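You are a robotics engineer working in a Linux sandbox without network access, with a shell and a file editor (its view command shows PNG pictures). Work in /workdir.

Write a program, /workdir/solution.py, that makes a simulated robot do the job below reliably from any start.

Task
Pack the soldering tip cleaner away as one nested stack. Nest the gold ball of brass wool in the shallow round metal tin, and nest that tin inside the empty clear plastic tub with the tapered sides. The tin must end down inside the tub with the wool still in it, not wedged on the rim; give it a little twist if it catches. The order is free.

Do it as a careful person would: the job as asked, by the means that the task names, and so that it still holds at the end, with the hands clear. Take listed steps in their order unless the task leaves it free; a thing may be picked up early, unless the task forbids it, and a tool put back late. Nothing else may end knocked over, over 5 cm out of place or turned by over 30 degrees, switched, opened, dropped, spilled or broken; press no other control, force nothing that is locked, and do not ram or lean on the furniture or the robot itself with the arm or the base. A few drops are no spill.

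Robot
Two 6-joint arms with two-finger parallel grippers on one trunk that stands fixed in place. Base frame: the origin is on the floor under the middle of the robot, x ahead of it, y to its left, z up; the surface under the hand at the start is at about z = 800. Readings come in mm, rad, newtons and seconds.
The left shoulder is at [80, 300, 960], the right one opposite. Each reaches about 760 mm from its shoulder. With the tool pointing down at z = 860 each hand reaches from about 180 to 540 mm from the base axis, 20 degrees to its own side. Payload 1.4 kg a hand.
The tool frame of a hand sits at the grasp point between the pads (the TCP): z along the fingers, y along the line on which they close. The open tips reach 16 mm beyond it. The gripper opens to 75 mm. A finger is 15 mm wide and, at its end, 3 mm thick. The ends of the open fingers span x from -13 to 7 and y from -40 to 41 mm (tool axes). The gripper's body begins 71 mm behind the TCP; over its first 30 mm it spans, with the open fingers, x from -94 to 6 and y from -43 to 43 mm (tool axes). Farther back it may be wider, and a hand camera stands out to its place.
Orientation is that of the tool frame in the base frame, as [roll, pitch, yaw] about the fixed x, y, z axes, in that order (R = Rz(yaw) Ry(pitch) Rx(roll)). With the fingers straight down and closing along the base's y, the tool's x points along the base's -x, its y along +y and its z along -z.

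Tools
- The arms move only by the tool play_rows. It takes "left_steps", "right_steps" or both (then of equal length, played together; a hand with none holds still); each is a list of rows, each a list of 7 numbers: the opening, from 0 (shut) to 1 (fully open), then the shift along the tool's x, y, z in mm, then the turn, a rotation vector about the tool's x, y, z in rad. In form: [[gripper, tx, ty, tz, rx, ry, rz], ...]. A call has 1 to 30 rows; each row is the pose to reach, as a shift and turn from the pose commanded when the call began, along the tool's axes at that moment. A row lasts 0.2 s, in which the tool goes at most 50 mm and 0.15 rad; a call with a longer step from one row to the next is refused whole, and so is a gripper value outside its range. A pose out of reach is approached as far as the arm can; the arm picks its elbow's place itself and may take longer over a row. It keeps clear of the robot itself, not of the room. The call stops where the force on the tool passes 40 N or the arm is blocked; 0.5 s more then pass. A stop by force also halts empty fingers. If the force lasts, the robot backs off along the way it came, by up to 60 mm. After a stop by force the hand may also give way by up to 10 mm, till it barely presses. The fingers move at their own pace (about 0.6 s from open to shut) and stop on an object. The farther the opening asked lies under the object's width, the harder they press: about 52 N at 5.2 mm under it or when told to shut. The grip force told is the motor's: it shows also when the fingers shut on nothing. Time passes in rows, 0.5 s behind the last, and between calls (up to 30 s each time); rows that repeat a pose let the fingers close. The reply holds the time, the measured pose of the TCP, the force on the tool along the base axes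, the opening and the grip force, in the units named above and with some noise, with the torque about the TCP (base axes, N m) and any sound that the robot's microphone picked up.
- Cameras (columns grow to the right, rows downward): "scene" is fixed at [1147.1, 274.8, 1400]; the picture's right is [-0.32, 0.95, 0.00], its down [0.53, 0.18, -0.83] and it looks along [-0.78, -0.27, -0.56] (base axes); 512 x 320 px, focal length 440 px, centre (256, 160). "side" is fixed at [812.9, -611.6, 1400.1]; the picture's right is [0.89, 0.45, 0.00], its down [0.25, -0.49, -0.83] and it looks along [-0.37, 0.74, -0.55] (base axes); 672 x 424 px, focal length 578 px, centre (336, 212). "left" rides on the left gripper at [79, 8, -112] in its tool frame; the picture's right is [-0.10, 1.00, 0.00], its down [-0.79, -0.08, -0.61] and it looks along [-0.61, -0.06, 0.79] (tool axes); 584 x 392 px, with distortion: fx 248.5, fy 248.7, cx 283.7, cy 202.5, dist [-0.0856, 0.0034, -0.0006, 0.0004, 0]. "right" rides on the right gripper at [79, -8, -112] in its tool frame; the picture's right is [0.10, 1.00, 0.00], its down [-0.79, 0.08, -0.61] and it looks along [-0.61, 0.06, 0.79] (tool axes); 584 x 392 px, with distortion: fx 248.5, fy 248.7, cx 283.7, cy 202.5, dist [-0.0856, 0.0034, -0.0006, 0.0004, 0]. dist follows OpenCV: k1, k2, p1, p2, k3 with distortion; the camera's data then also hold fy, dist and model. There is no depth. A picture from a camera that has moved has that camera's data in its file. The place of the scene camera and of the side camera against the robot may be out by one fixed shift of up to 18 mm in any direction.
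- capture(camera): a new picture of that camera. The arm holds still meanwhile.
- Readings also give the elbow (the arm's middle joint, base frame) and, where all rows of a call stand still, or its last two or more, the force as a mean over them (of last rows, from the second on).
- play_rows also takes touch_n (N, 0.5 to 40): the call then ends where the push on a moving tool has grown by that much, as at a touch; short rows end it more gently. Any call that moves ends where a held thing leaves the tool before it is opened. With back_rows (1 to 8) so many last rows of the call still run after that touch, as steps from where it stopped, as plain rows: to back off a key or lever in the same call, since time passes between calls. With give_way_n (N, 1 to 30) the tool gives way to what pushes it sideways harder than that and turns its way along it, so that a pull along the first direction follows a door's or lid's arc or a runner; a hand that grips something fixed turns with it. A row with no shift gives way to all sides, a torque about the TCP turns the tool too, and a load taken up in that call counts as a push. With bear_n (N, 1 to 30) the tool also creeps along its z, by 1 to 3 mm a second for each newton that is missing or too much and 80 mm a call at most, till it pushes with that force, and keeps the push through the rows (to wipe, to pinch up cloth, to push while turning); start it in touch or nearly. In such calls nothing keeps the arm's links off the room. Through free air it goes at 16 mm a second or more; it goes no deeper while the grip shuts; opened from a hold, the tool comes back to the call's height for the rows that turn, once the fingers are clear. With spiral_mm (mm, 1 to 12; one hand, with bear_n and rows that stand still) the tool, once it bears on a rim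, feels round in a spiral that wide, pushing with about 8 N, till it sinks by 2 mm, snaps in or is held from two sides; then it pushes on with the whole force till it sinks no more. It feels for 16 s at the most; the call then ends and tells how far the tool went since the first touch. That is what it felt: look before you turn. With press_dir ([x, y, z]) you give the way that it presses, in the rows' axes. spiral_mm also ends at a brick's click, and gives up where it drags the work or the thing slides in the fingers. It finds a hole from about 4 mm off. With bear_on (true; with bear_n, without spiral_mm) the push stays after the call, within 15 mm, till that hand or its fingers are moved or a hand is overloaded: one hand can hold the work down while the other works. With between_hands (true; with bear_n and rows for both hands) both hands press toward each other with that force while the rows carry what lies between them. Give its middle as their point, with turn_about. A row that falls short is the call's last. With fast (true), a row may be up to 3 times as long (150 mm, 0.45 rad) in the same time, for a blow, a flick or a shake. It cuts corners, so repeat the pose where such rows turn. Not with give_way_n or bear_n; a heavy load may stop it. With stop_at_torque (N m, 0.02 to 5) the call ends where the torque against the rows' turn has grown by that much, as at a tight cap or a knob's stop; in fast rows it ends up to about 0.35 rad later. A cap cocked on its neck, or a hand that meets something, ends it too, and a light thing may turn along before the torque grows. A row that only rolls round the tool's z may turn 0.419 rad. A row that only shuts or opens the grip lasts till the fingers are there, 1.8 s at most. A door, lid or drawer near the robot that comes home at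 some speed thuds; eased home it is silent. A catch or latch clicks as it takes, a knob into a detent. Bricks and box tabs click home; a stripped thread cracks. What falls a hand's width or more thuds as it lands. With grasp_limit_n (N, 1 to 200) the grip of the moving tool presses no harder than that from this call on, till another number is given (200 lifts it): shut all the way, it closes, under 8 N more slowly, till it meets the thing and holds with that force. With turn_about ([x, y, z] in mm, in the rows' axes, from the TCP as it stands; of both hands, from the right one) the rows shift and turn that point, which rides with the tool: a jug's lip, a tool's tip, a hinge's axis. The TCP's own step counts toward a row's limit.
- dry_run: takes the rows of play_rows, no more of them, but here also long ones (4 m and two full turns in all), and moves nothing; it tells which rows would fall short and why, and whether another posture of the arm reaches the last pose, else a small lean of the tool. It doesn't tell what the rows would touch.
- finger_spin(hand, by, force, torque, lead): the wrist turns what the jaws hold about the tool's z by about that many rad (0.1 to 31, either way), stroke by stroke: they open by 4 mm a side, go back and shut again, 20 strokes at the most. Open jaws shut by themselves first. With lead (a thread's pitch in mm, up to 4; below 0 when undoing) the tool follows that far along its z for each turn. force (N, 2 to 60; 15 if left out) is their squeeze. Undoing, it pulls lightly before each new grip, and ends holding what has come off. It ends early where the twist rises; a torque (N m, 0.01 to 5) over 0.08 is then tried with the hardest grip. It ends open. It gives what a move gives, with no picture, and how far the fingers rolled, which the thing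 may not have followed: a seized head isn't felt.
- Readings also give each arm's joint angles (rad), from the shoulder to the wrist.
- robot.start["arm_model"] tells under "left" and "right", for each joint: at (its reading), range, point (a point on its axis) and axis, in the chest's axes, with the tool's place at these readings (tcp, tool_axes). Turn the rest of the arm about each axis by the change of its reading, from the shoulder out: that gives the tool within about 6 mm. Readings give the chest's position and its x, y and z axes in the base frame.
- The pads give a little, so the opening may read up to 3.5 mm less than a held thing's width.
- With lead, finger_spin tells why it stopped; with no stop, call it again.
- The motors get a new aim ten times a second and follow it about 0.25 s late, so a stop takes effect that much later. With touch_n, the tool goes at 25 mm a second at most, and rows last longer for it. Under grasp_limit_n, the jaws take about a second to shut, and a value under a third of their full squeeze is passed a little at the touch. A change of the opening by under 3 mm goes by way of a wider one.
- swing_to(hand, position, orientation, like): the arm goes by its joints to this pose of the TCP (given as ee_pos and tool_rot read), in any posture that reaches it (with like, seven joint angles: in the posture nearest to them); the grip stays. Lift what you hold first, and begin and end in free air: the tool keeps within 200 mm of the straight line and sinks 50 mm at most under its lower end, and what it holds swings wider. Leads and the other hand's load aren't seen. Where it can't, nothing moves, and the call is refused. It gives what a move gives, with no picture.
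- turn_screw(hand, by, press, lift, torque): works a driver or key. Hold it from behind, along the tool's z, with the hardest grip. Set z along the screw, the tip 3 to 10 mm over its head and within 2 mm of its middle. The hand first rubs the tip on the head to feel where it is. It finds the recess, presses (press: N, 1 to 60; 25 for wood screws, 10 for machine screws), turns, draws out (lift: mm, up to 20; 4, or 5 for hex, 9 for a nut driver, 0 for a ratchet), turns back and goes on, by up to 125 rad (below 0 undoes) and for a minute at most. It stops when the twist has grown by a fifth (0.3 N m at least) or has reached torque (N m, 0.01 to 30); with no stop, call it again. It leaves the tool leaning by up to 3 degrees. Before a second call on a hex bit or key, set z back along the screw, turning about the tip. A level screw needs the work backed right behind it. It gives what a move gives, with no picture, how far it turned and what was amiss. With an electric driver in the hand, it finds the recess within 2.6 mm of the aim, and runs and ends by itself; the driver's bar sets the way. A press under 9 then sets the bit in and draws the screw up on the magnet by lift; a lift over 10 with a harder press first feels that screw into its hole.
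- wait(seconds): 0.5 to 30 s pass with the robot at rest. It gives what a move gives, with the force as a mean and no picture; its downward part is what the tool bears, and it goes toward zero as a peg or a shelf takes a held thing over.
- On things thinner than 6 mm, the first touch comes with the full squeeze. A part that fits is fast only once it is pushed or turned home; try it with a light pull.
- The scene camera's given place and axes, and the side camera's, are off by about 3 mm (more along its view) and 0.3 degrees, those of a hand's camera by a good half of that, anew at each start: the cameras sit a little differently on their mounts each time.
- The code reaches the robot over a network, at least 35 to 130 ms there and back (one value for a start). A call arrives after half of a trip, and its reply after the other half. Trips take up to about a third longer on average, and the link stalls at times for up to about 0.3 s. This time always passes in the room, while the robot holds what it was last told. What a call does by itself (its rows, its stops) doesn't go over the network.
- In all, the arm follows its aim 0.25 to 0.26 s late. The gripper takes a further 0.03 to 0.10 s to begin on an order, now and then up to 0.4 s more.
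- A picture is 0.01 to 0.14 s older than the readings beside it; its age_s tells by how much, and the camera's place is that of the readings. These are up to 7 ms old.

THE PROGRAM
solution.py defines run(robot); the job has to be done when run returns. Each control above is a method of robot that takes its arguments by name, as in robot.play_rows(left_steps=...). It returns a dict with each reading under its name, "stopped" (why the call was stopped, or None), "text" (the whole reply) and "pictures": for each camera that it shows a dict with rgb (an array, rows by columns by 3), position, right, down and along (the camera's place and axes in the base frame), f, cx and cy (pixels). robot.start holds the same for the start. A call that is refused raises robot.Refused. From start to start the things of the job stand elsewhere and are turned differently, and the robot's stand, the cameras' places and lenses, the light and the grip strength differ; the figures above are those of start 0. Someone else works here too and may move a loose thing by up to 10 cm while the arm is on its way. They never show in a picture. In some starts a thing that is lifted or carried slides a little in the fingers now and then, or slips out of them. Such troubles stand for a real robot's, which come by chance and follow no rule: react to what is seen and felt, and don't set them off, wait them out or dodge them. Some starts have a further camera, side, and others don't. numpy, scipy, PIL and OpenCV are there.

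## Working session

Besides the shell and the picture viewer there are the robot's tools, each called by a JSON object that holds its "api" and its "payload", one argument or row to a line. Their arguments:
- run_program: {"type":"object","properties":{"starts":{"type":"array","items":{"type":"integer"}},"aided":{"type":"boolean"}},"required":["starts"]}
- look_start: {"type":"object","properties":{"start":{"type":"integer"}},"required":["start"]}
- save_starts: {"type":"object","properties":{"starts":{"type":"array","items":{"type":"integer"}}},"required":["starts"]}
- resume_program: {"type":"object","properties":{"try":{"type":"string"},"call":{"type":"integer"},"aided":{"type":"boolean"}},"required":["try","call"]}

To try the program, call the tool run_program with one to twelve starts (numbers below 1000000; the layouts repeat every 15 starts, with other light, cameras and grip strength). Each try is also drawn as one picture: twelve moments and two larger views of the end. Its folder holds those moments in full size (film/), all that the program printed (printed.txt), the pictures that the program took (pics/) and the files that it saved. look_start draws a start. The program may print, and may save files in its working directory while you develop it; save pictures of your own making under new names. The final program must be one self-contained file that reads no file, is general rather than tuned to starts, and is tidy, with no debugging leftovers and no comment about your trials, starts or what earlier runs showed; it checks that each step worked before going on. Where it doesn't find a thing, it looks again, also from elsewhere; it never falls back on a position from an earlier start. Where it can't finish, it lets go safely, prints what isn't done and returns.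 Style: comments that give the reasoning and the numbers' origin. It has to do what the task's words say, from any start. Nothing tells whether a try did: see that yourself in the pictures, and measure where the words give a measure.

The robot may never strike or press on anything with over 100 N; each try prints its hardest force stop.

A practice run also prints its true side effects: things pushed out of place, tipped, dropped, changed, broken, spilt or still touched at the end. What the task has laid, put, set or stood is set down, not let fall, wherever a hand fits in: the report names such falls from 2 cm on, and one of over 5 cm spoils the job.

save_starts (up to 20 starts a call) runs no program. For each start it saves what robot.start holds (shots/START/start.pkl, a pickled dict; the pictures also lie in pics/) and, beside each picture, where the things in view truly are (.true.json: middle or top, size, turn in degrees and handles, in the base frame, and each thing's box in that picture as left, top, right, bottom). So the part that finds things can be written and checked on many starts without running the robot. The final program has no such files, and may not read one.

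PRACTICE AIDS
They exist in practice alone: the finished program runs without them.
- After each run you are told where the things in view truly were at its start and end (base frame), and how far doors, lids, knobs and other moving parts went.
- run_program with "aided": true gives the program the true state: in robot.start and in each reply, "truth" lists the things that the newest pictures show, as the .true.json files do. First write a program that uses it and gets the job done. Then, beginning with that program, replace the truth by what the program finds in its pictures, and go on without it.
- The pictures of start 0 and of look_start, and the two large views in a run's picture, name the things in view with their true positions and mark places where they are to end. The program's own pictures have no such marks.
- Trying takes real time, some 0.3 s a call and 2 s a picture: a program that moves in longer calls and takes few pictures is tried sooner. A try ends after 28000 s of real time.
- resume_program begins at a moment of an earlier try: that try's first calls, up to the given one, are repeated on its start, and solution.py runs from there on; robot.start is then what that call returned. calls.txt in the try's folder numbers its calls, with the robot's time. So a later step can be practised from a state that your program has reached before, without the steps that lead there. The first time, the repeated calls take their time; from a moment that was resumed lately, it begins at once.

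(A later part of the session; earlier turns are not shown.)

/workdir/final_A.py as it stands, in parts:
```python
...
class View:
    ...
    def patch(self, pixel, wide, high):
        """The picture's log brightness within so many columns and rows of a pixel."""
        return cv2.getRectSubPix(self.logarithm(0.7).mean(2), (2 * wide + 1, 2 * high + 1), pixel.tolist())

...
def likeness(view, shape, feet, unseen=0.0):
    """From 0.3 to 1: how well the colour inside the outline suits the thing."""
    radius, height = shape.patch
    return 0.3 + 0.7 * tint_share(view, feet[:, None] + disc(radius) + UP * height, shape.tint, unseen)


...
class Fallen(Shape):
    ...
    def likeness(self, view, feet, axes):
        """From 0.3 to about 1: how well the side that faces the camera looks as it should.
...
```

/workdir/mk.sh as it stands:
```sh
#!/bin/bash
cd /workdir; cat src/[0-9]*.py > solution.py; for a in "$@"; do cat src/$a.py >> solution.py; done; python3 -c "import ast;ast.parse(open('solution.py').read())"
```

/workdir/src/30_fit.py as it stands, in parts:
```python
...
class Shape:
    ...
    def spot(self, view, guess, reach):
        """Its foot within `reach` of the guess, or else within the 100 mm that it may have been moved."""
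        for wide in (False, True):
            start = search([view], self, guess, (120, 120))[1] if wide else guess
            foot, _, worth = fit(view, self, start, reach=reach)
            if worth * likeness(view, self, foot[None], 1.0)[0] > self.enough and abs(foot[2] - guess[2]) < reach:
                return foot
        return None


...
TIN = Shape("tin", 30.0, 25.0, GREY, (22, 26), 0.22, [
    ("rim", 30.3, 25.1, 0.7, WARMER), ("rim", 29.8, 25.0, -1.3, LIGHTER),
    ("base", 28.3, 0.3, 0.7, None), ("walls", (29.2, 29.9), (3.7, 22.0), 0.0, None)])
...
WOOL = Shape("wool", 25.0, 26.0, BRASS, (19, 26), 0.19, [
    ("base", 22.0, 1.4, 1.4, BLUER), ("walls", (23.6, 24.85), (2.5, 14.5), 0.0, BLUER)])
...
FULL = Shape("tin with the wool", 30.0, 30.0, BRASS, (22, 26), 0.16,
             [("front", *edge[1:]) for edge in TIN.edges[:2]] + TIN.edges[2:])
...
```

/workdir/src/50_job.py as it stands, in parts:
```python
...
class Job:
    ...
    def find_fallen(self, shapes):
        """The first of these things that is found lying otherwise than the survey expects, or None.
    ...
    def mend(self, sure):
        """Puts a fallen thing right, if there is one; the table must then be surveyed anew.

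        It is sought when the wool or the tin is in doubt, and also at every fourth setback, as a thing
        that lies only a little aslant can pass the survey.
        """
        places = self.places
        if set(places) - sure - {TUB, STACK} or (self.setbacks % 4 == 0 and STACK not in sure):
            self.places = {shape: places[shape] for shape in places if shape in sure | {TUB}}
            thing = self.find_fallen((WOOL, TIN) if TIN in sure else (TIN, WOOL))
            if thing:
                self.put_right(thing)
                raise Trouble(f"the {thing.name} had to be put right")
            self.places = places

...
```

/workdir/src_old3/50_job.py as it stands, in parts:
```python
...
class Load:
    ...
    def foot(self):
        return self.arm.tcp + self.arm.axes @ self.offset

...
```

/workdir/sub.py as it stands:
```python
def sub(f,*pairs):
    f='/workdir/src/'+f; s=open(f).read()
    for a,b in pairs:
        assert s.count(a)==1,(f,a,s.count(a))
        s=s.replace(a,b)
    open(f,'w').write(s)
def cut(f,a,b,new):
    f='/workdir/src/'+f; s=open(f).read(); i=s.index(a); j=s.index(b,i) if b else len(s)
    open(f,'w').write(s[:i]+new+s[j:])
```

{"api": "run_program", "payload": {
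  "starts": [11,12,14,2,6],
  "aided": true
}}

```text
start 11: the program ran to its end; ended at 215 s after 195 calls; force stops 0; side effects: parts tub was pushed out of place; picture: runs/052_start11/film.png
truly, at the start (base frame, mm): brass wool middle [650.0, -110.0, 813.0], turned -90.0 degrees; tip cleaner tin middle [614.0, 8.0, 812.0], turned -24.0 degrees; plastic tub middle [642.0, 123.0, 824.0], turned -137.0 degrees; rechargeable battery middle [508.0, 326.0, 828.0], turned -15.0 degrees; rechargeable battery middle [510.0, 348.0, 828.0], turned -38.0 degrees; rechargeable battery middle [511.0, 369.0, 828.0], turned -61.0 degrees; cross-head terminal screw middle [523.0, -256.0, 828.0], turned to 0.0 degrees (shut 0.0, open 340.0); rechargeable battery middle [513.0, 391.0, 828.0], turned -84.0 degrees; cleaning brush middle [515.0, -380.0, 817.0], turned -78.0 degrees; battery rack middle [512.0, 380.0, 808.0], turned -94.0 degrees; terminal block middle [525.0, -240.0, 813.0], turned -97.0 degrees; slotted terminal screw middle [527.0, -224.0, 828.0], turned to 0.0 degrees (shut 0.0, open 340.0); rechargeable battery middle [514.0, 412.0, 828.0], turned -107.0 degrees; repair form pad middle [529.0, 226.0, 803.0], turned -97.0 degrees; rechargeable battery middle [516.0, 434.0, 828.0], turned -130.0 degrees; lid middle [610.0, -350.0, 847.0], turned -120.0 degrees
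truly, at the end (base frame, mm): brass wool middle [702.0, 28.0, 821.0], turned -78.0 degrees; tip cleaner tin middle [702.0, 28.0, 816.0], turned -19.0 degrees; plastic tub middle [701.0, 27.0, 824.0], turned -170.0 degrees; rechargeable battery middle [508.0, 326.0, 828.0], turned -15.0 degrees; rechargeable battery middle [510.0, 348.0, 828.0], turned -38.0 degrees; rechargeable battery middle [511.0, 369.0, 828.0], turned -61.0 degrees; cross-head terminal screw middle [523.0, -256.0, 828.0], turned to 0.0 degrees (shut 0.0, open 340.0); rechargeable battery middle [513.0, 391.0, 828.0], turned -84.0 degrees; battery rack middle [512.0, 380.0, 808.0], turned -94.0 degrees; cleaning brush middle [515.0, -380.0, 817.0], turned -78.0 degrees; terminal block middle [525.0, -240.0, 813.0], turned -97.0 degrees; slotted terminal screw middle [527.0, -224.0, 828.0], turned to 0.0 degrees (shut 0.0, open 340.0); rechargeable battery middle [514.0, 412.0, 828.0], turned -107.0 degrees; repair form pad middle [529.0, 226.0, 803.0], turned -97.0 degrees; rechargeable battery middle [516.0, 434.0, 828.0], turned -130.0 degrees; lid middle [610.0, -350.0, 847.0], turned -120.0 degrees
truly, parts that move: cross-head terminal screw turns from 0 (shut) to 340 (open) degrees: 0 at the start, 0 to 0 on the way, 0 at the end; slotted terminal screw turns from 0 (shut) to 340 (open) degrees: 0 at the start, 0 to 0 on the way, 0 at the end; bit case latch turns from 0 (shut) to 75 (open) degrees: 0 at the start, 0 to 0 on the way, 0 at the end; bit case lid turns from 0 (shut) to 150 (open) degrees: -0 at the start, -0 to -0 on the way, -0 at the end; wire sleeve turns from -20 (shut) to 20 (open) degrees: -0.4 at the start, -1.1 to -0.2 on the way, -1.1 at the end; pouch zip slides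 from 0 (shut) to 110 (open) mm: 0 at the start, 0 to 0 on the way, 0 at the end; tool pouch lid turns from 0 (shut) to 160 (open) degrees: -0 at the start, -0 to -0 on the way, -0 at the end
The wool is in the tin, and the tin is in the tub.

start 12: the program ran to its end; ended at 251 s after 221 calls; force stops 0; side effects: offcut was pushed out of place; parts tub was pushed out of place; picture: runs/052_start12/film.png
truly, at the start (base frame, mm): brass wool middle [616.0, -132.0, 813.0], turned -7.0 degrees; tip cleaner tin middle [630.0, 0.0, 812.0], turned -90.0 degrees; plastic tub middle [642.0, 123.0, 824.0], turned -137.0 degrees; rechargeable battery middle [508.0, 326.0, 828.0], turned -15.0 degrees; rechargeable battery middle [510.0, 348.0, 828.0], turned -38.0 degrees; rechargeable battery middle [511.0, 369.0, 828.0], turned -61.0 degrees; cross-head terminal screw middle [523.0, -256.0, 828.0], turned to 0.0 degrees (shut 0.0, open 340.0); cleaning brush middle [515.0, -380.0, 817.0], turned -78.0 degrees; rechargeable battery middle [513.0, 391.0, 828.0], turned -84.0 degrees; stripped wire middle [531.0, -257.0, 817.0], turned -7.0 degrees; battery rack middle [512.0, 380.0, 808.0], turned -94.0 degrees; terminal block middle [525.0, -240.0, 813.0], turned -97.0 degrees; slotted terminal screw middle [527.0, -224.0, 828.0], turned to 0.0 degrees (shut 0.0, open 340.0); rechargeable battery middle [514.0, 412.0, 828.0], turned -107.0 degrees; stripped wire middle [535.0, -225.0, 817.0], turned -7.0 degrees; repair form pad middle [529.0, 226.0, 803.0], turned -97.0 degrees
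truly, at the end (base frame, mm): brass wool middle [757.0, 76.0, 821.0], turned -7.0 degrees; tip cleaner tin middle [757.0, 77.0, 816.0], turned -93.0 degrees; plastic tub middle [753.0, 77.0, 824.0], turned -142.0 degrees; rechargeable battery middle [508.0, 326.0, 828.0], turned -15.0 degrees; rechargeable battery middle [510.0, 348.0, 828.0], turned -38.0 degrees; cross-head terminal screw middle [523.0, -256.0, 828.0], turned to 0.0 degrees (shut 0.0, open 340.0); rechargeable battery middle [511.0, 369.0, 828.0], turned -61.0 degrees; cleaning brush middle [515.0, -380.0, 817.0], turned -78.0 degrees; stripped wire middle [531.0, -257.0, 817.0], turned -7.0 degrees; terminal block middle [525.0, -240.0, 813.0], turned -97.0 degrees; rechargeable battery middle [513.0, 391.0, 828.0], turned -84.0 degrees; slotted terminal screw middle [527.0, -224.0, 828.0], turned to 0.0 degrees (shut 0.0, open 340.0); battery rack middle [512.0, 380.0, 808.0], turned -94.0 degrees; stripped wire middle [535.0, -225.0, 817.0], turned -7.0 degrees; rechargeable battery middle [514.0, 412.0, 828.0], turned -107.0 degrees; repair form pad middle [529.0, 226.0, 803.0], turned -97.0 degrees
truly, parts that move: cross-head terminal screw turns from 0 (shut) to 340 (open) degrees: 0 at the start, 0 to 0 on the way, 0 at the end; slotted terminal screw turns from 0 (shut) to 340 (open) degrees: 0 at the start, 0 to 0 on the way, 0 at the end; bit case latch turns from 0 (shut) to 75 (open) degrees: 0 at the start, 0 to 0 on the way, 0 at the end; bit case lid turns from 0 (shut) to 150 (open) degrees: -0 at the start, -0 to -0 on the way, -0 at the end; pouch zip slides from 0 (shut) to 110 (open) mm: 0 at the start, 0 to 0 on the way, 0 at the end; wire sleeve turns from -20 (shut)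 to 20 (open) degrees: -0.4 at the start, -0.4 to -0.3 on the way, -0.3 at the end
T: the tin with the wool has been moved
The wool is in the tin, and the tin is in the tub.

start 14: the program ran to its end; ended at 231 s after 190 calls; force stops 0; side effects: offcut was pushed out of place; parts tub was pushed out of place; picture: runs/052_start14/film.png
truly, at the start (base frame, mm): brass wool middle [631.0, -62.0, 813.0], turned -2.0 degrees; tip cleaner tin middle [618.0, 49.0, 812.0], turned -91.0 degrees; plastic tub middle [642.0, 173.0, 824.0], turned -137.0 degrees; cleaning brush middle [515.0, -330.0, 817.0], turned -78.0 degrees; rechargeable battery middle [508.0, 376.0, 828.0], turned -15.0 degrees; rechargeable battery middle [510.0, 398.0, 828.0], turned -38.0 degrees; repair form pad middle [529.0, 276.0, 803.0], turned -97.0 degrees; cross-head terminal screw middle [523.0, -206.0, 828.0], turned to 0.0 degrees (shut 0.0, open 340.0); rechargeable battery middle [511.0, 419.0, 828.0], turned -61.0 degrees; terminal block middle [525.0, -190.0, 813.0], turned -97.0 degrees; battery rack middle [512.0, 430.0, 808.0], turned -94.0 degrees; slotted terminal screw middle [527.0, -174.0, 828.0], turned to 0.0 degrees (shut 0.0, open 340.0); rechargeable battery middle [513.0, 441.0, 828.0], turned -84.0 degrees; rechargeable battery middle [514.0, 462.0, 828.0], turned -107.0 degrees; lid middle [610.0, -300.0, 847.0], turned -120.0 degrees; flux jar middle [610.0, -300.0, 825.0], turned -120.0 degrees
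truly, at the end (base frame, mm): brass wool middle [739.0, 140.0, 821.0], turned 15.0 degrees; tip cleaner tin middle [739.0, 139.0, 816.0], turned -81.0 degrees; plastic tub middle [739.0, 139.0, 824.0], turned -152.0 degrees; cleaning brush middle [515.0, -330.0, 817.0], turned -78.0 degrees; rechargeable battery middle [508.0, 376.0, 828.0], turned -15.0 degrees; repair form pad middle [529.0, 276.0, 803.0], turned -97.0 degrees; rechargeable battery middle [510.0, 398.0, 828.0], turned -38.0 degrees; cross-head terminal screw middle [523.0, -206.0, 828.0], turned to 0.0 degrees (shut 0.0, open 340.0); rechargeable battery middle [511.0, 419.0, 828.0], turned -61.0 degrees; terminal block middle [525.0, -190.0, 813.0], turned -97.0 degrees; slotted terminal screw middle [527.0, -174.0, 828.0], turned to 0.0 degrees (shut 0.0, open 340.0); battery rack middle [512.0, 430.0, 808.0], turned -94.0 degrees; rechargeable battery middle [513.0, 441.0, 828.0], turned -84.0 degrees; rechargeable battery middle [514.0, 462.0, 828.0], turned -107.0 degrees; lid middle [610.0, -300.0, 847.0], turned -120.0 degrees; flux jar middle [610.0, -300.0, 825.0], turned -120.0 degrees
truly, parts that move: cross-head terminal screw turns from 0 (shut) to 340 (open) degrees: 0 at the start, 0 to 0 on the way, 0 at the end; slotted terminal screw turns from 0 (shut) to 340 (open) degrees: 0 at the start, 0 to 0 on the way, 0 at the end; bit case latch turns from 0 (shut) to 75 (open) degrees: 0 at the start, 0 to 0 on the way, 0 at the end; bit case lid turns from 0 (shut) to 150 (open) degrees: -0 at the start, -0 to -0 on the way, -0 at the end; pouch zip slides from 0 (shut) to 110 (open) mm: 0 at the start, 0 to 0 on the way, 0 at the end; tool pouch lid turns from 0 (shut) to 160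 (open) degrees: -0 at the start, -0 to -0 on the way, -0 at the end; wire sleeve turns from -20 (shut) to 20 (open) degrees: -0.1 at the start, -0.1 to -0.1 on the way, -0.1 at the end
The wool is in the tin, and the tin is in the tub.

start 2: the program ran to its end; ended at 261 s after 211 calls; force stops 0; side effects: none; picture: runs/052_start2/film.png
truly, at the start (base frame, mm): brass wool middle [687.0, -185.0, 813.0], turned 178.0 degrees; tip cleaner tin middle [630.0, -50.0, 812.0], turned -90.0 degrees; plastic tub middle [642.0, 73.0, 824.0], turned -137.0 degrees; rechargeable battery middle [510.0, 298.0, 828.0], turned -38.0 degrees; rechargeable battery middle [508.0, 276.0, 828.0], turned -15.0 degrees; rechargeable battery middle [511.0, 319.0, 828.0], turned -61.0 degrees; rechargeable battery middle [513.0, 341.0, 828.0], turned -84.0 degrees; cross-head terminal screw middle [523.0, -306.0, 828.0], turned to 0.0 degrees (shut 0.0, open 340.0); battery rack middle [512.0, 330.0, 808.0], turned -94.0 degrees; slotted terminal screw middle [527.0, -274.0, 828.0], turned to 0.0 degrees (shut 0.0, open 340.0); rechargeable battery middle [514.0, 362.0, 828.0], turned -107.0 degrees; terminal block middle [525.0, -290.0, 813.0], turned -97.0 degrees; rechargeable battery middle [516.0, 384.0, 828.0], turned -130.0 degrees; cleaning brush middle [515.0, -430.0, 817.0], turned -78.0 degrees; repair form pad middle [529.0, 176.0, 803.0], turned -97.0 degrees; radio board middle [535.0, -165.0, 809.0], turned -114.0 degrees
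truly, at the end (base frame, mm): brass wool middle [637.0, 76.0, 821.0], turned -167.0 degrees; tip cleaner tin middle [637.0, 75.0, 816.0], turned -78.0 degrees; plastic tub middle [641.0, 73.0, 824.0], turned -136.0 degrees; rechargeable battery middle [510.0, 298.0, 828.0], turned -38.0 degrees; rechargeable battery middle [508.0, 276.0, 828.0], turned -15.0 degrees; rechargeable battery middle [511.0, 319.0, 828.0], turned -61.0 degrees; rechargeable battery middle [513.0, 341.0, 828.0], turned -84.0 degrees; cross-head terminal screw middle [523.0, -306.0, 828.0], turned to 0.0 degrees (shut 0.0, open 340.0); battery rack middle [512.0, 330.0, 808.0], turned -94.0 degrees; rechargeable battery middle [514.0, 362.0, 828.0], turned -107.0 degrees; slotted terminal screw middle [527.0, -274.0, 828.0], turned to 0.0 degrees (shut 0.0, open 340.0); terminal block middle [525.0, -290.0, 813.0], turned -97.0 degrees; rechargeable battery middle [516.0, 384.0, 828.0], turned -130.0 degrees; cleaning brush middle [515.0, -430.0, 817.0], turned -78.0 degrees; repair form pad middle [529.0, 176.0, 803.0], turned -97.0 degrees; radio board middle [535.0, -165.0, 809.0], turned -114.0 degrees
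truly, parts that move: cross-head terminal screw turns from 0 (shut) to 340 (open) degrees: 0 at the start, 0 to 0 on the way, 0 at the end; slotted terminal screw turns from 0 (shut) to 340 (open) degrees: 0 at the start, 0 to 0 on the way, 0 at the end; pouch zip slides from 0 (shut) to 110 (open) mm: 0 at the start, 0 to 0 on the way, 0 at the end; tool pouch lid turns from 0 (shut) to 160 (open) degrees: -0 at the start, -0 to -0 on the way, -0 at the end; bit case latch turns from 0 (shut) to 75 (open) degrees: 0 at the start, 0 to 0 on the way, 0 at the end; bit case lid turns from 0 (shut) to 150 (open) degrees: -0 at the start, -0 to -0 on the way, -0 at the end
T: the right arm was stopped: stopped in row 7 (right hand): the held thi
The wool is in the tin, and the tin is in the tub.

start 6: the program ran to its end; ended at 908 s after 548 calls; force stops 0; side effects: none; picture: runs/052_start6/film.png
truly, at the start (base frame, mm): brass wool middle [663.0, -119.0, 813.0], turned 1.0 degrees; tip cleaner tin middle [670.0, 5.0, 812.0], turned 94.0 degrees; plastic tub middle [692.0, 123.0, 824.0], turned -137.0 degrees; rechargeable battery middle [558.0, 326.0, 828.0], turned -15.0 degrees; rechargeable battery middle [560.0, 348.0, 828.0], turned -38.0 degrees; rechargeable battery middle [561.0, 369.0, 828.0], turned -61.0 degrees; cross-head terminal screw middle [573.0, -256.0, 828.0], turned to 0.0 degrees (shut 0.0, open 340.0); cleaning brush middle [565.0, -380.0, 817.0], turned -78.0 degrees; rechargeable battery middle [563.0, 391.0, 828.0], turned -84.0 degrees; battery rack middle [562.0, 380.0, 808.0], turned -94.0 degrees; terminal block middle [575.0, -240.0, 813.0], turned -97.0 degrees; slotted terminal screw middle [577.0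, -224.0, 828.0], turned to 0.0 degrees (shut 0.0, open 340.0); rechargeable battery middle [564.0, 412.0, 828.0], turned -107.0 degrees; repair form pad middle [579.0, 226.0, 803.0], turned -97.0 degrees; lid middle [660.0, -350.0, 847.0], turned -120.0 degrees; flux jar middle [660.0, -350.0, 825.0], turned -120.0 degrees
truly, at the end (base frame, mm): brass wool middle [690.0, -2.0, 817.0], turned 19.0 degrees; tip cleaner tin middle [690.0, -2.0, 812.0], turned 100.0 degrees; plastic tub middle [676.0, 93.0, 824.0], turned -127.0 degrees; rechargeable battery middle [558.0, 326.0, 828.0], turned -15.0 degrees; rechargeable battery middle [560.0, 348.0, 828.0], turned -38.0 degrees; rechargeable battery middle [561.0, 369.0, 828.0], turned -61.0 degrees; cleaning brush middle [565.0, -380.0, 817.0], turned -78.0 degrees; rechargeable battery middle [563.0, 391.0, 828.0], turned -84.0 degrees; battery rack middle [562.0, 380.0, 808.0], turned -94.0 degrees; terminal block middle [575.0, -240.0, 813.0], turned -97.0 degrees; rechargeable battery middle [564.0, 412.0, 828.0], turned -107.0 degrees; repair form pad middle [579.0, 226.0, 803.0], turned -97.0 degrees; lid middle [660.0, -350.0, 847.0], turned -120.0 degrees; flux jar middle [660.0, -350.0, 825.0], turned -120.0 degrees; radio board middle [585.0, -115.0, 809.0], turned -114.0 degrees; stripped cable end middle [681.0, -207.0, 820.0], turned -70.0 degrees
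truly, parts that move: cross-head terminal screw turns from 0 (shut) to 340 (open) degrees: 0 at the start, 0 to 0 on the way, 0 at the end; slotted terminal screw turns from 0 (shut) to 340 (open) degrees: 0 at the start, 0 to 0 on the way, 0 at the end; pouch zip slides from 0 (shut) to 110 (open) mm: 0 at the start, 0 to 0 on the way, 0 at the end; tool pouch lid turns from 0 (shut) to 160 (open) degrees: -0 at the start, -0 to -0 on the way, -0 at the end; bit case latch turns from 0 (shut) to 75 (open) degrees: 0 at the start, 0 to 0 on the way, 0 at the end
T: the tin with the wool has been moved
T: the tin with the wool has been moved
T: the tin with the wool has been moved
T: the tin with the wool has been moved
T: the fallen wool has been moved
T: the tin with the wool has been moved
T: the tin with the wool has been moved
T: the tin with the wool has been moved
T: the fallen wool has been moved
T: the tin with the wool has been moved
Not done: the wool, tin and tub are not one stack, as the tin with the wool has been moved.
```

```bash
cd /workdir && cp final_A.py solution.py; for d in $(ls -d runs/* | tail -5); do echo == $d; grep -v "match\|search\|aimed\|mount\|sunk\|fit" $d/notes.txt | cut -c1-160 | head -14; done
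```

```text
== runs/052_start11
70 PUSHED u 697 ool650,-110,813/0 tin614,8,812/0 tub701,26,824/0
79 STOCK ['wool', 'tin', 'tub']
103 PICKED wool right tilt 46 skew -0.0 tips up 14.9 fwd 0.0 lat 0.2 w 49.0 ool651,-111,815/6 tin614,8,812/0 tub701,26,824/0
126 RELEASED ool614,9,817/0 tin614,8,812/0 tub701,26,824/0
129 seated True ool614,9,817/0 tin614,8,812/0 tub701,26,824/0
166 PICKED full left tilt 56 skew 0.0 tips up 12.4 fwd 0.2 lat 0.5 w 59.0 ool614,8,817/0 tin613,7,813/0 tub701,26,824/0
188 RELEASED ool702,28,821/0 tin702,28,816/0 tub701,27,824/0
190 seated True ool702,28,821/0 tin702,28,816/0 tub701,27,824/0
195 END ool702,28,821/0 tin702,28,816/0 tub701,27,824/0
== runs/052_start12
64 PUSHED u 728 ool616,-132,813/0 tin630,0,812/0 tub753,77,824/0
73 STOCK ['wool', 'tin', 'tub']
96 PICKED wool right tilt 48 skew -0.0 tips up 13.3 fwd 1.2 lat -0.1 w 50.3 ool616,-132,813/0 tin630,0,812/0 tub753,77,824/0
114 RELEASED ool630,0,817/0 tin630,0,812/0 tub753,77,824/0
116 seated True ool630,0,817/0 tin630,0,812/0 tub753,77,824/0
155 TROUBLE pick the tin with the wool has been moved ool630,0,817/0 tin630,0,812/0 tub753,77,824/0
165 STOCK ['full', 'tub']
167 seated True ool630,0,817/0 tin630,0,812/0 tub753,77,824/0
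191 PICKED full left tilt 58 skew -0.0 tips up 13.9 fwd -0.4 lat 2.3 w 59.1 ool630,0,817/0 tin630,1,813/0 tub753,77,824/0
214 RELEASED ool757,76,821/0 tin757,77,816/0 tub753,77,824/0
216 seated True ool757,76,821/0 tin757,77,816/0 tub753,77,824/0
221 END ool757,76,821/0 tin757,77,816/0 tub753,77,824/0
== runs/052_start14
58 PUSHED u 700 ool631,-62,813/0 tin618,49,812/0 tub741,137,824/0
79 STOCK ['wool', 'tin', 'tub']
108 PICKED wool right tilt 49 skew -0.0 tips up 11.8 fwd 1.5 lat -0.3 w 50.2 ool631,-61,813/0 tin618,49,812/0 tub741,137,824/0
128 RELEASED ool618,49,817/0 tin618,49,812/0 tub741,137,824/0
130 seated True ool618,49,817/0 tin618,49,812/0 tub741,137,824/0
161 PICKED full left tilt 57 skew 0.0 tips up 14.2 fwd 3.4 lat 0.8 w 58.6 ool617,47,817/0 tin617,47,812/0 tub741,137,824/0
183 RELEASED ool739,140,821/0 tin739,139,816/0 tub739,139,824/0
185 seated True ool739,140,821/0 tin739,139,816/0 tub739,139,824/0
190 END ool739,140,821/0 tin739,139,816/0 tub739,139,824/0
== runs/052_start2
51 PUSHED w 705 ool753,-171,813/0 tin630,-50,812/0 tub642,73,824/0
60 STOCK ['wool', 'tin', 'tub']
83 PICKED wool right tilt 56 skew -0.0 tips up 13.3 fwd 0.2 lat -0.5 w 49.4 ool753,-170,813/0 tin630,-50,812/0 tub642,73,824/0
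85 TROUBLE aim the right arm was stopped: stopped in row 7 (right hand): the held thing left the tool; th ool752,-164,813/0 tin630,-50,812/0 tub642,73,824/0
96 STOCK ['wool', 'tin', 'tub']
117 PICKED wool right tilt 56 skew -0.0 tips up 9.6 fwd -1.2 lat 0.5 w 49.6 ool751,-163,814/0 tin630,-50,812/0 tub642,73,824/0
143 RELEASED ool629,-50,817/0 tin629,-50,812/0 tub642,73,824/0
145 seated True ool629,-50,817/0 tin629,-50,812/0 tub642,73,824/0
182 PICKED full left tilt 51 skew -0.0 tips up 9.6 fwd -2.1 lat 1.6 w 59.2 ool629,-50,817/0 tin629,-50,812/0 tub642,73,824/0
204 RELEASED ool637,76,821/0 tin637,75,816/0 tub641,73,824/0
206 seated True ool637,76,821/0 tin637,75,816/0 tub641,73,824/0
211 END ool637,76,821/0 tin637,75,816/0 tub641,73,824/0
== runs/052_start6
43 PUSHED t 699 ool663,-119,813/0 tin690,-2,812/0 tub675,88,824/0
52 STOCK ['wool', 'tin', 'tub']
76 PICKED wool right tilt 56 skew -0.0 tips up 14.2 fwd 0.1 lat -0.8 w 49.0 ool663,-119,813/0 tin690,-2,812/0 tub675,88,824/0
98 RELEASED ool690,-2,817/0 tin690,-2,812/0 tub675,88,824/0
100 seated True ool690,-2,817/0 tin690,-2,812/0 tub675,88,824/0
138 TROUBLE pick the tin with the wool has been moved ool690,-2,817/0 tin690,-2,812/0 tub675,91,824/0
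148 STOCK ['full', 'tub']
150 seated True ool690,-2,817/0 tin690,-2,812/0 tub675,91,824/0
176 TROUBLE pick the tin with the wool has been moved ool690,-2,817/0 tin690,-2,812/0 tub676,93,824/0
198 STOCK ['full', 'tub']
200 seated True ool690,-2,817/0 tin690,-2,812/0 tub676,93,824/0
230 TROUBLE pick the tin with the wool has been moved ool690,-2,817/0 tin690,-2,812/0 tub676,93,824/0
240 STOCK ['full', 'tub']
242 seated True ool690,-2,817/0 tin690,-2,812/0 tub676,93,824/0
```

```bash
cd /workdir && grep "fit pick\|fit locate full\|TROUBLE\|search 1" runs/052_start12/notes.txt | cut -c1-110 | sed -n '6,26p'; echo; grep "fit pick\|fit locate full\|TROUBLE\|search 1" runs/052_start6/notes.txt | cut -c1-110 | sed -n '6,50p'; cat steps.py | head -30
```

```text
132    fit locate full [-3.3 -2.3  4.5] [-0.5  0.6] 0.26 0.98
135    fit pick full [-2.5 -5.   3.8] [-1.4  1.5] 0.25 1.0
137    fit pick full [-1.7 -6.4  3.4] [-2.   1.8] 0.25 0.99
144    fit pick full [-2.3 -5.6  3. ] [-0.2  0.9] 0.24 0.99
150    fit pick full [-0.  -5.1  2.5] [0.2 0.7] 0.25 0.57
150   search 1 full 0.17 [ 0.2 -0.6  3. ]
150    fit pick full [ 0.1 -5.1  2.6] [-0.   0.8] 0.25 0.58
155    fit locate full [-4.4 -3.   6.2] [-0.3  0.4] 0.25 0.99
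155 TROUBLE pick the tin with the wool has been moved ool630,0,817/0 tin630,0,812/0 tub753,77,824/0
167    fit locate full [-4.  -3.   3.6] [-0.3  0.4] 0.24 0.99
171    fit locate full [-4.2 -1.7  4.7] [-1.2  0.1] 0.26 1.0
174    fit pick full [-0.6 -2.4  3.3] [-1.8  1.3] 0.28 1.0
176    fit pick full [ 0.2 -3.3  2.9] [-2.2  1.4] 0.23 1.0
183    fit pick full [-0.7 -2.6  2.4] [-0.5  0.3] 0.25 1.0
190    fit pick full [-0.2 -4.3  1.9] [0.2 0.4] 0.25 0.87

116    fit locate full [ 1.   2.  11.5] [-1.2  0.6] 0.23 1.0
119    fit pick full [-2.4 -6.2  9.5] [-1.7  1. ] 0.42 0.99
121    fit pick full [-0.7 -7.1  8.4] [-2.   0.9] 0.36 1.0
127    fit pick full [-0.3 -6.6  8.2] [-0.1  1. ] 0.32 1.0
135    fit pick full [ 1.8 -5.8  7.6] [0.2 0.6] 0.23 0.55
135   search 1 full 0.12 [-2.8 -4.1  8.2]
135    fit pick full [ 1.7 -5.8  7.6] [0.1 0.5] 0.23 0.55
138    fit locate full [ 1.4  2.4 12.2] [-0.7  0.1] 0.24 1.0
138 TROUBLE pick the tin with the wool has been moved ool690,-2,817/0 tin690,-2,812/0 tub675,91,824/0
150    fit locate full [-3.7 -0.3  9.4] [-0.1  1.4] 0.24 1.0
154    fit locate full [-1.8  0.4  8.5] [-0.5  0.8] 0.25 1.0
157    fit pick full [-2.8 -7.6  7.5] [-1.   1.6] 0.45 0.99
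159    fit pick full [-0.5 -7.7  6.5] [-2.2  1.7] 0.37 1.0
166    fit pick full [ 0.4 -4.5  5.9] [0.  1.6] 0.33 1.0
172    fit pick full [ 2.6 -4.1  5.4] [-0.2  1.5] 0.21 0.73
172   search 1 full 0.15 [ 0.4 -2.   5.9]
172    fit pick full [ 2.9 -4.2  4.6] [1.3 1.9] 0.22 0.59
176    fit locate full [-2.  2.  9.] [-0.2  0.6] 0.25 1.0
176 TROUBLE pick the tin with the wool has been moved ool690,-2,817/0 tin690,-2,812/0 tub676,93,824/0
200    fit locate full [-2.5  2.5  4.5] [-1.4 -0.5] 0.34 1.0
208    fit locate full [ 0.2 -1.3  9.2] [-0.2  0.9] 0.24 1.0
211    fit pick full [-2.5 -6.5  8.2] [-1.1  1.1] 0.43 1.0
213    fit pick full [-0.5 -7.2  7.1] [-2.1  0.9] 0.34 0.99
218    fit pick full [ 0.2 -5.1  7.4] [0. 1.] 0.33 1.0
226    fit pick full [ 3.1 -3.7  6.4] [ 0.5 -0. ] 0.22 0.51
226   search 1 full 0.11 [-2.3 -0.1  7.4]
226    fit pick full [ 1.9 -4.   6. ] [1. 2.] 0.23 0.48
230    fit locate full [-0.8  3.8 12.4] [-0.9  0.3] 0.24 1.0
230 TROUBLE pick the tin with the wool has been moved ool690,-2,817/0 tin690,-2,812/0 tub676,93,824/0
242    fit locate full [-0.8 -2.4  8.8] [-0.3  1.1] 0.25 1.0
246    fit locate full [-1.5 -0.1 10.5] [-0.9  1.1] 0.24 1.0
249    fit pick full [-2.2 -7.1  8.7] [-1.6  1.2] 0.44 0.99
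251    fit pick full [-0.5 -7.8  8.1] [-2.2  1.5] 0.34 1.0
256    fit pick full [ 0.3 -5.9  7.4] [0.  1.5] 0.32 1.0
263    fit pick full [ 2.  -2.3  2.4] [-0.5 -0.1] 0.19 0.68
263   search 1 full 0.17 [ 92.8 -98.4   7.4]
263    fit pick full [ 100.9 -112.9   13.8] [0.4 0.6] 0.3 0.32
266    fit locate full [-0.7  1.4 11.5] [-1.3  0.7] 0.25 1.0
266 TROUBLE pick the tin with the wool has been moved ool690,-2,817/0 tin690,-2,812/0 tub676,93,824/0
310    fit pick wool* [ 2.  8. 10.] tilt 14 az 21 0.15
312    fit pick wool* [-2. 12. 15.] tilt 14 az 15 0.08
316 TROUBLE pick the fallen wool has been moved ool690,-2,817/0 tin690,-2,812/0 tub676,93,824/0
340    fit locate full [-1.  -0.5 10.6] [-0.2  0.2] 0.25 1.0
344    fit locate full [-0.5 -0.6 10.2] [-0.4  0.4] 0.23 1.0
347    fit pick full [-2.6 -6.2  8.8] [-1.1  0.8] 0.42 1.0
import pickle,sys,numpy as np
from scipy.spatial.transform import Rotation
np.set_printoptions(linewidth=200,suppress=True,precision=1,floatmode='fixed')
L=pickle.load(open('runs/'+sys.argv[1]+'/log.pkl','rb')); lo,hi=int(sys.argv[2]),int(sys.argv[3]); prev=L[0]['reply']
for i,e in enumerate(L):
    if e['name']!='play_rows': continue
    r=e['reply']; s='left' if 'left_steps' in e['kw'] else 'right'; rows=e['kw'][s+'_steps']
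    if lo<=i<=hi:
        p0,p1=np.array(prev[s+'_ee_pos']),np.array(r[s+'_ee_pos']); A=Rotation.from_euler('xyz',prev[s+'_tool_rot']).as_matrix()
        h=(p0-[80,300 if s=='left' else -300,0])*[1,1,0]; h/=np.linalg.norm(h); B=np.array([h,np.cross([0,0,1],h),[0,0,1]])
        T=e['truth']
        print(i,e['tag'][:12],len(rows),'cmd',B@A@rows[-1][1:4],'got',B@(p1-p0),'z %.1f'%p1[2],'F',B@r[s+'_force'],'w',r[s+'_gripper_width'],*([np.array(T[n]['centre'],int)%100 for n in ('brass wool','tip cleaner tin','plastic tub')] if len(sys.argv)>4 else []))
    prev=r
```

```bash
cd /workdir && python3 - <<'E'
from sub import *
sub('30_fit.py',
("""        \"\"\"Its foot within `reach` of the guess, or else within the 100 mm that it may have been moved.\"\"\"
""","""        \"\"\"Its foot within `reach` of the guess, or else within the 100 mm that it may have been moved.

        A camera that is no higher than the tinted patch cannot see it, and goes by the outline alone.
        \"\"\"
"""),
("""            if worth * likeness(view, self, foot[None], 1.0)[0] > self.enough and abs(foot[2] - guess[2]) < reach:
""","""            if view.place[2] > foot[2] + self.patch[1] + 2:
                worth *= likeness(view, self, foot[None], 1.0)[0]
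            if worth > self.enough and abs(foot[2] - guess[2]) < reach:
"""))
sub('50_job.py',
("""            thing = self.find_fallen((WOOL, TIN) if TIN in sure else (TIN, WOOL))
""","""            thing = self.find_fallen((TIN,) if FULL in sure else (WOOL, TIN) if TIN in sure else (TIN, WOOL))
"""))
E
./mk.sh dev exp_push
```

```text
(no output)
```

{"api": "run_program", "payload": {
  "starts": [6,4],
  "aided": true
}}

```text
start 6: the program ran to its end; ended at 198 s after 176 calls; force stops 0; side effects: none; picture: runs/053_start6/film.png
truly, at the start (base frame, mm): brass wool middle [663.0, -119.0, 813.0], turned 1.0 degrees; tip cleaner tin middle [670.0, 5.0, 812.0], turned 94.0 degrees; plastic tub middle [692.0, 123.0, 824.0], turned -137.0 degrees; rechargeable battery middle [558.0, 326.0, 828.0], turned -15.0 degrees; rechargeable battery middle [560.0, 348.0, 828.0], turned -38.0 degrees; rechargeable battery middle [561.0, 369.0, 828.0], turned -61.0 degrees; cross-head terminal screw middle [573.0, -256.0, 828.0], turned to 0.0 degrees (shut 0.0, open 340.0); cleaning brush middle [565.0, -380.0, 817.0], turned -78.0 degrees; rechargeable battery middle [563.0, 391.0, 828.0], turned -84.0 degrees; battery rack middle [562.0, 380.0, 808.0], turned -94.0 degrees; terminal block middle [575.0, -240.0, 813.0], turned -97.0 degrees; slotted terminal screw middle [577.0, -224.0, 828.0], turned to 0.0 degrees (shut 0.0, open 340.0); rechargeable battery middle [564.0, 412.0, 828.0], turned -107.0 degrees; repair form pad middle [579.0, 226.0, 803.0], turned -97.0 degrees; lid middle [660.0, -350.0, 847.0], turned -120.0 degrees; flux jar middle [660.0, -350.0, 825.0], turned -120.0 degrees
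truly, at the end (base frame, mm): brass wool middle [691.0, 127.0, 821.0], turned 22.0 degrees; tip cleaner tin middle [691.0, 126.0, 816.0], turned 112.0 degrees; plastic tub middle [692.0, 124.0, 824.0], turned -136.0 degrees; rechargeable battery middle [558.0, 326.0, 828.0], turned -15.0 degrees; rechargeable battery middle [560.0, 348.0, 828.0], turned -38.0 degrees; rechargeable battery middle [561.0, 369.0, 828.0], turned -61.0 degrees; cross-head terminal screw middle [573.0, -256.0, 828.0], turned to 0.0 degrees (shut 0.0, open 340.0); cleaning brush middle [565.0, -380.0, 817.0], turned -78.0 degrees; rechargeable battery middle [563.0, 391.0, 828.0], turned -84.0 degrees; battery rack middle [562.0, 380.0, 808.0], turned -94.0 degrees; terminal block middle [575.0, -240.0, 813.0], turned -97.0 degrees; slotted terminal screw middle [577.0, -224.0, 828.0], turned to 0.0 degrees (shut 0.0, open 340.0); rechargeable battery middle [564.0, 412.0, 828.0], turned -107.0 degrees; repair form pad middle [579.0, 226.0, 803.0], turned -97.0 degrees; lid middle [660.0, -350.0, 847.0], turned -120.0 degrees; flux jar middle [660.0, -350.0, 825.0], turned -120.0 degrees
truly, parts that move: cross-head terminal screw turns from 0 (shut) to 340 (open) degrees: 0 at the start, 0 to 0 on the way, 0 at the end; slotted terminal screw turns from 0 (shut) to 340 (open) degrees: 0 at the start, 0 to 0 on the way, 0 at the end; pouch zip slides from 0 (shut) to 110 (open) mm: 0 at the start, 0 to 0 on the way, 0 at the end; tool pouch lid turns from 0 (shut) to 160 (open) degrees: -0 at the start, -0 to -0 on the way, -0 at the end; bit case latch turns from 0 (shut) to 75 (open) degrees: 0 at the start, 0 to 0 on the way, 0 at the end; bit case lid turns from 0 (shut) to 150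 (open) degrees: -0 at the start, -0 to -0 on the way, -0 at the end
The wool is in the tin, and the tin is in the tub.

start 4: the program ran to its end; ended at 294 s after 233 calls; force stops 0; side effects: none; picture: runs/053_start4/film.png
truly, at the start (base frame, mm): brass wool middle [681.0, -78.0, 813.0], turned -85.0 degrees; tip cleaner tin middle [630.0, 50.0, 812.0], turned -90.0 degrees; plastic tub middle [642.0, 173.0, 824.0], turned -137.0 degrees; cleaning brush middle [515.0, -330.0, 817.0], turned -78.0 degrees; rechargeable battery middle [508.0, 376.0, 828.0], turned -15.0 degrees; rechargeable battery middle [510.0, 398.0, 828.0], turned -38.0 degrees; repair form pad middle [529.0, 276.0, 803.0], turned -97.0 degrees; cross-head terminal screw middle [523.0, -206.0, 828.0], turned to 0.0 degrees (shut 0.0, open 340.0); rechargeable battery middle [511.0, 419.0, 828.0], turned -61.0 degrees; terminal block middle [525.0, -190.0, 813.0], turned -97.0 degrees; slotted terminal screw middle [527.0, -174.0, 828.0], turned to 0.0 degrees (shut 0.0, open 340.0); battery rack middle [512.0, 430.0, 808.0], turned -94.0 degrees; rechargeable battery middle [513.0, 441.0, 828.0], turned -84.0 degrees; rechargeable battery middle [514.0, 462.0, 828.0], turned -107.0 degrees; lid middle [610.0, -300.0, 847.0], turned -120.0 degrees; flux jar middle [610.0, -300.0, 825.0], turned -120.0 degrees
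truly, at the end (base frame, mm): brass wool middle [647.0, 174.0, 821.0], turned -63.0 degrees; tip cleaner tin middle [647.0, 174.0, 816.0], turned -61.0 degrees; plastic tub middle [643.0, 174.0, 824.0], turned -137.0 degrees; cleaning brush middle [515.0, -330.0, 817.0], turned -78.0 degrees; rechargeable battery middle [508.0, 376.0, 828.0], turned -15.0 degrees; repair form pad middle [529.0, 276.0, 803.0], turned -97.0 degrees; cross-head terminal screw middle [523.0, -206.0, 828.0], turned to 0.0 degrees (shut 0.0, open 340.0); rechargeable battery middle [510.0, 398.0, 828.0], turned -38.0 degrees; rechargeable battery middle [511.0, 419.0, 828.0], turned -61.0 degrees; terminal block middle [525.0, -190.0, 813.0], turned -97.0 degrees; slotted terminal screw middle [527.0, -174.0, 828.0], turned to 0.0 degrees (shut 0.0, open 340.0); battery rack middle [512.0, 430.0, 808.0], turned -94.0 degrees; rechargeable battery middle [513.0, 441.0, 828.0], turned -84.0 degrees; rechargeable battery middle [514.0, 462.0, 828.0], turned -107.0 degrees; lid middle [610.0, -300.0, 847.0], turned -120.0 degrees; flux jar middle [610.0, -300.0, 825.0], turned -120.0 degrees
truly, parts that move: cross-head terminal screw turns from 0 (shut) to 340 (open) degrees: 0 at the start, 0 to 0 on the way, 0 at the end; slotted terminal screw turns from 0 (shut) to 340 (open) degrees: 0 at the start, 0 to 0 on the way, 0 at the end; pouch zip slides from 0 (shut) to 110 (open) mm: 0 at the start, 0 to 0 on the way, 0 at the end; tool pouch lid turns from 0 (shut) to 160 (open) degrees: -0 at the start, -0 to -0 on the way, -0 at the end; bit case latch turns from 0 (shut) to 75 (open) degrees: 0 at the start, 0 to 0 on the way, 0 at the end; bit case lid turns from 0 (shut) to 150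 (open) degrees: -0 at the start, -0 to -0 on the way, -0 at the end
T: the hand met something on its way down to the wool
The wool is in the tin, and the tin is in the tub.
```

```bash
cd /workdir && cp final_A.py solution.py; for d in $(ls -d runs/* | tail -2); do echo == $d; grep -v "match\|search\|aimed\|mount\|sunk\|fit" $d/notes.txt | cut -c1-160 | head -14; done
```

```text
== runs/053_start4
48 PUSHED t 688 ool681,-78,813/0 tin692,29,812/0 tub642,173,824/0
68 STOCK ['wool', 'tin', 'tub']
104 TROUBLE pick the hand met something on its way down to the wool ool681,-78,813/0 tin692,29,812/0 tub642,173,824/0
127 STOCK ['wool', 'tin', 'tub']
153 PICKED wool right tilt 57 skew -0.0 tips up 15.4 fwd -2.2 lat -1.3 w 49.0 ool680,-76,813/1 tin692,29,812/0 tub642,173,824/0
172 RELEASED ool692,30,817/0 tin691,29,812/0 tub642,173,824/0
174 seated True ool692,30,817/0 tin691,29,812/0 tub642,173,824/0
201 PICKED full left tilt 56 skew -0.0 tips up 11.9 fwd 1.6 lat 1.3 w 58.8 ool693,30,817/0 tin693,30,813/0 tub642,173,824/0
226 RELEASED ool647,174,821/0 tin647,174,816/0 tub643,174,824/0
228 seated True ool647,174,821/0 tin647,174,816/0 tub643,174,824/0
233 END ool647,174,821/0 tin647,174,816/0 tub643,174,824/0
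== runs/053_start6
44 PUSHED t 698 ool663,-119,813/0 tin689,-3,812/0 tub692,123,824/0
53 STOCK ['wool', 'tin', 'tub']
78 PICKED wool right tilt 55 skew -0.0 tips up 13.8 fwd 0.3 lat -0.0 w 49.0 ool663,-118,813/0 tin689,-3,812/0 tub692,123,824/0
103 RELEASED ool688,-3,817/0 tin688,-3,812/0 tub692,123,824/0
105 seated True ool688,-3,817/0 tin688,-3,812/0 tub692,123,824/0
142 PICKED full left tilt 54 skew 0.0 tips up 13.4 fwd -0.0 lat -0.2 w 58.6 ool688,-3,817/0 tin688,-4,813/0 tub692,123,824/0
169 RELEASED ool691,127,821/0 tin691,126,816/0 tub692,124,824/0
171 seated True ool691,127,821/0 tin691,126,816/0 tub692,124,824/0
176 END ool691,127,821/0 tin691,126,816/0 tub692,124,824/0
```

```bash
cd /workdir && cp -r src src_old7 && python3 mkres.py 028_start16:108 028_start19:124 028_start24:106 028_start25:157 && for s in 16 19 24 25; do grep DROP runs/028_start$s/notes.txt | tail -1; done
```

```text
108 DROP t d 49 z 879 ool608,47,813/180 tin608,48,817/180 tub642,173,824/0
124 DROP t d 43 z 886 ool564,19,825/40 tin627,91,830/90 tub647,174,824/0
106 DROP t d 28 z 878 ool633,146,864/0 tin633,146,860/0 tub642,173,824/0
157 DROP t d 63 z 878 ool590,140,816/160 tin676,91,812/0 tub756,62,824/0
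```

{"api": "resume_program", "payload": {
  "try": "028_start25",
  "call": 157,
  "aided": true
}}

```text
start 25: the program ran to its end; ended at 722 s after 348 calls; force stops 0; side effects: parts tub was pushed out of place; picture: runs/054_start25/film.png
truly, at the start (base frame, mm): brass wool middle [659.0, 1.0, 813.0], turned 178.0 degrees; tip cleaner tin middle [575.0, 79.0, 812.0], turned -3.0 degrees; plastic tub middle [692.0, 123.0, 824.0], turned -137.0 degrees; rechargeable battery middle [558.0, 326.0, 828.0], turned -15.0 degrees; rechargeable battery middle [560.0, 348.0, 828.0], turned -38.0 degrees; rechargeable battery middle [561.0, 369.0, 828.0], turned -61.0 degrees; cross-head terminal screw middle [573.0, -256.0, 828.0], turned to 0.0 degrees (shut 0.0, open 340.0); cleaning brush middle [565.0, -380.0, 817.0], turned -78.0 degrees; rechargeable battery middle [563.0, 391.0, 828.0], turned -84.0 degrees; battery rack middle [562.0, 380.0, 808.0], turned -94.0 degrees; terminal block middle [575.0, -240.0, 813.0], turned -97.0 degrees; rechargeable battery middle [564.0, 412.0, 828.0], turned -107.0 degrees; repair form pad middle [579.0, 226.0, 803.0], turned -97.0 degrees; rechargeable battery middle [566.0, 434.0, 828.0], turned -130.0 degrees; lid middle [660.0, -350.0, 847.0], turned -120.0 degrees; flux jar middle [660.0, -350.0, 825.0], turned -120.0 degrees
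truly, at the end (base frame, mm): brass wool middle [759.0, 61.0, 821.0], turned 117.0 degrees; tip cleaner tin middle [758.0, 61.0, 816.0], turned -31.0 degrees; plastic tub middle [757.0, 62.0, 824.0], turned -144.0 degrees; rechargeable battery middle [558.0, 326.0, 828.0], turned -15.0 degrees; rechargeable battery middle [560.0, 348.0, 828.0], turned -38.0 degrees; rechargeable battery middle [561.0, 369.0, 828.0], turned -61.0 degrees; cleaning brush middle [565.0, -380.0, 817.0], turned -78.0 degrees; rechargeable battery middle [563.0, 391.0, 828.0], turned -84.0 degrees; battery rack middle [562.0, 380.0, 808.0], turned -94.0 degrees; terminal block middle [575.0, -240.0, 813.0], turned -97.0 degrees; slotted terminal screw middle [577.0, -224.0, 828.0], turned to 0.0 degrees (shut 0.0, open 340.0); rechargeable battery middle [564.0, 412.0, 828.0], turned -107.0 degrees; repair form pad middle [579.0, 226.0, 803.0], turned -97.0 degrees; rechargeable battery middle [566.0, 434.0, 828.0], turned -130.0 degrees; lid middle [660.0, -350.0, 847.0], turned -120.0 degrees; flux jar middle [660.0, -350.0, 825.0], turned -120.0 degrees
truly, parts that move: cross-head terminal screw turns from 0 (shut) to 340 (open) degrees: 0 at the start, 0 to 0 on the way, 0 at the end; pouch zip slides from 0 (shut) to 110 (open) mm: 0 at the start, 0 to 0 on the way, 0 at the end; bit case lid turns from 0 (shut) to 150 (open) degrees: -0 at the start, -0 to -0 on the way, -0 at the end; slotted terminal screw turns from 0 (shut) to 340 (open) degrees: 0 at the start, 0 to 0 on the way, 0 at the end; bit case latch turns from 0 (shut) to 75 (open) degrees: 0 at the start, 0 to 0 on the way, 0 at the end; spares drawer slides from 0 (shut) to 300 (open) mm: 0 at the start, 0 to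 0 on the way, 0 at the end; tool drawer slides from 0 (shut) to 300 (open) mm: 0 at the start, 0 to 0 on the way, 0 at the end; wire sleeve turns from -20 (shut) to 20 (open) degrees: -0 at the start, -0 to -0 on the way, -0 at the end
T: resumed
T: the fallen wool had to be put right
The wool is in the tin, and the tin is in the tub.
```

{"api": "resume_program", "payload": {
  "try": "028_start16",
  "call": 108,
  "aided": true
}}

```text
start 16: the program ran to its end; ended at 1231 s after 643 calls; force stops 0; side effects: none; picture: runs/055_start16/film.png
truly, at the start (base frame, mm): brass wool middle [650.0, -60.0, 813.0], turned -90.0 degrees; tip cleaner tin middle [612.0, 38.0, 812.0], turned 103.0 degrees; plastic tub middle [642.0, 173.0, 824.0], turned -137.0 degrees; cleaning brush middle [515.0, -330.0, 817.0], turned -78.0 degrees; rechargeable battery middle [508.0, 376.0, 828.0], turned -15.0 degrees; repair form pad middle [529.0, 276.0, 803.0], turned -97.0 degrees; rechargeable battery middle [510.0, 398.0, 828.0], turned -38.0 degrees; cross-head terminal screw middle [523.0, -206.0, 828.0], turned to 0.0 degrees (shut 0.0, open 340.0); rechargeable battery middle [511.0, 419.0, 828.0], turned -61.0 degrees; terminal block middle [525.0, -190.0, 813.0], turned -97.0 degrees; slotted terminal screw middle [527.0, -174.0, 828.0], turned to 0.0 degrees (shut 0.0, open 340.0); battery rack middle [512.0, 430.0, 808.0], turned -94.0 degrees; rechargeable battery middle [513.0, 441.0, 828.0], turned -84.0 degrees; rechargeable battery middle [514.0, 462.0, 828.0], turned -107.0 degrees; lid middle [610.0, -300.0, 847.0], turned -120.0 degrees; flux jar middle [610.0, -300.0, 825.0], turned -120.0 degrees
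truly, at the end (base frame, mm): brass wool middle [644.0, 175.0, 821.0], turned 56.0 degrees; tip cleaner tin middle [643.0, 176.0, 816.0], turned -63.0 degrees; plastic tub middle [642.0, 174.0, 824.0], turned -137.0 degrees; cleaning brush middle [515.0, -330.0, 817.0], turned -78.0 degrees; rechargeable battery middle [508.0, 376.0, 828.0], turned -15.0 degrees; repair form pad middle [529.0, 276.0, 803.0], turned -97.0 degrees; rechargeable battery middle [510.0, 398.0, 828.0], turned -38.0 degrees; cross-head terminal screw middle [523.0, -206.0, 828.0], turned to 0.0 degrees (shut 0.0, open 340.0); rechargeable battery middle [511.0, 419.0, 828.0], turned -61.0 degrees; terminal block middle [525.0, -190.0, 813.0], turned -97.0 degrees; slotted terminal screw middle [527.0, -174.0, 828.0], turned to 0.0 degrees (shut 0.0, open 340.0); battery rack middle [512.0, 430.0, 808.0], turned -94.0 degrees; rechargeable battery middle [513.0, 441.0, 828.0], turned -84.0 degrees; rechargeable battery middle [514.0, 462.0, 828.0], turned -107.0 degrees; lid middle [610.0, -300.0, 847.0], turned -120.0 degrees; flux jar middle [610.0, -300.0, 825.0], turned -120.0 degrees
truly, parts that move: cross-head terminal screw turns from 0 (shut) to 340 (open) degrees: 0 at the start, 0 to 0 on the way, 0 at the end; slotted terminal screw turns from 0 (shut) to 340 (open) degrees: 0 at the start, 0 to 0 on the way, 0 at the end; pouch zip slides from 0 (shut) to 110 (open) mm: 0 at the start, 0 to 0 on the way, 0 at the end; tool pouch lid turns from 0 (shut) to 160 (open) degrees: -0 at the start, -0 to -0 on the way, -0 at the end; bit case lid turns from 0 (shut) to 150 (open) degrees: -0 at the start, -0 to -0 on the way, -0 at the end; spares drawer slides from 0 (shut) to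 300 (open) mm: 0 at the start, 0 to 0 on the way, 0 at the end; bit case latch turns from 0 (shut) to 75 (open) degrees: 0 at the start, 0 to 0 on the way, 0 at the end
T: resumed
T: the fallen tin had to be put right
T: the left arm was stopped: stopped in row 6 (left hand): the held thing
T: the fallen wool had to be put right
T: the left arm was stopped: stopped in row 9 (left hand): the held thing
T: the left arm was stopped: stopped in row 9 (left hand): the held thing
The wool is in the tin, and the tin is in the tub.
```

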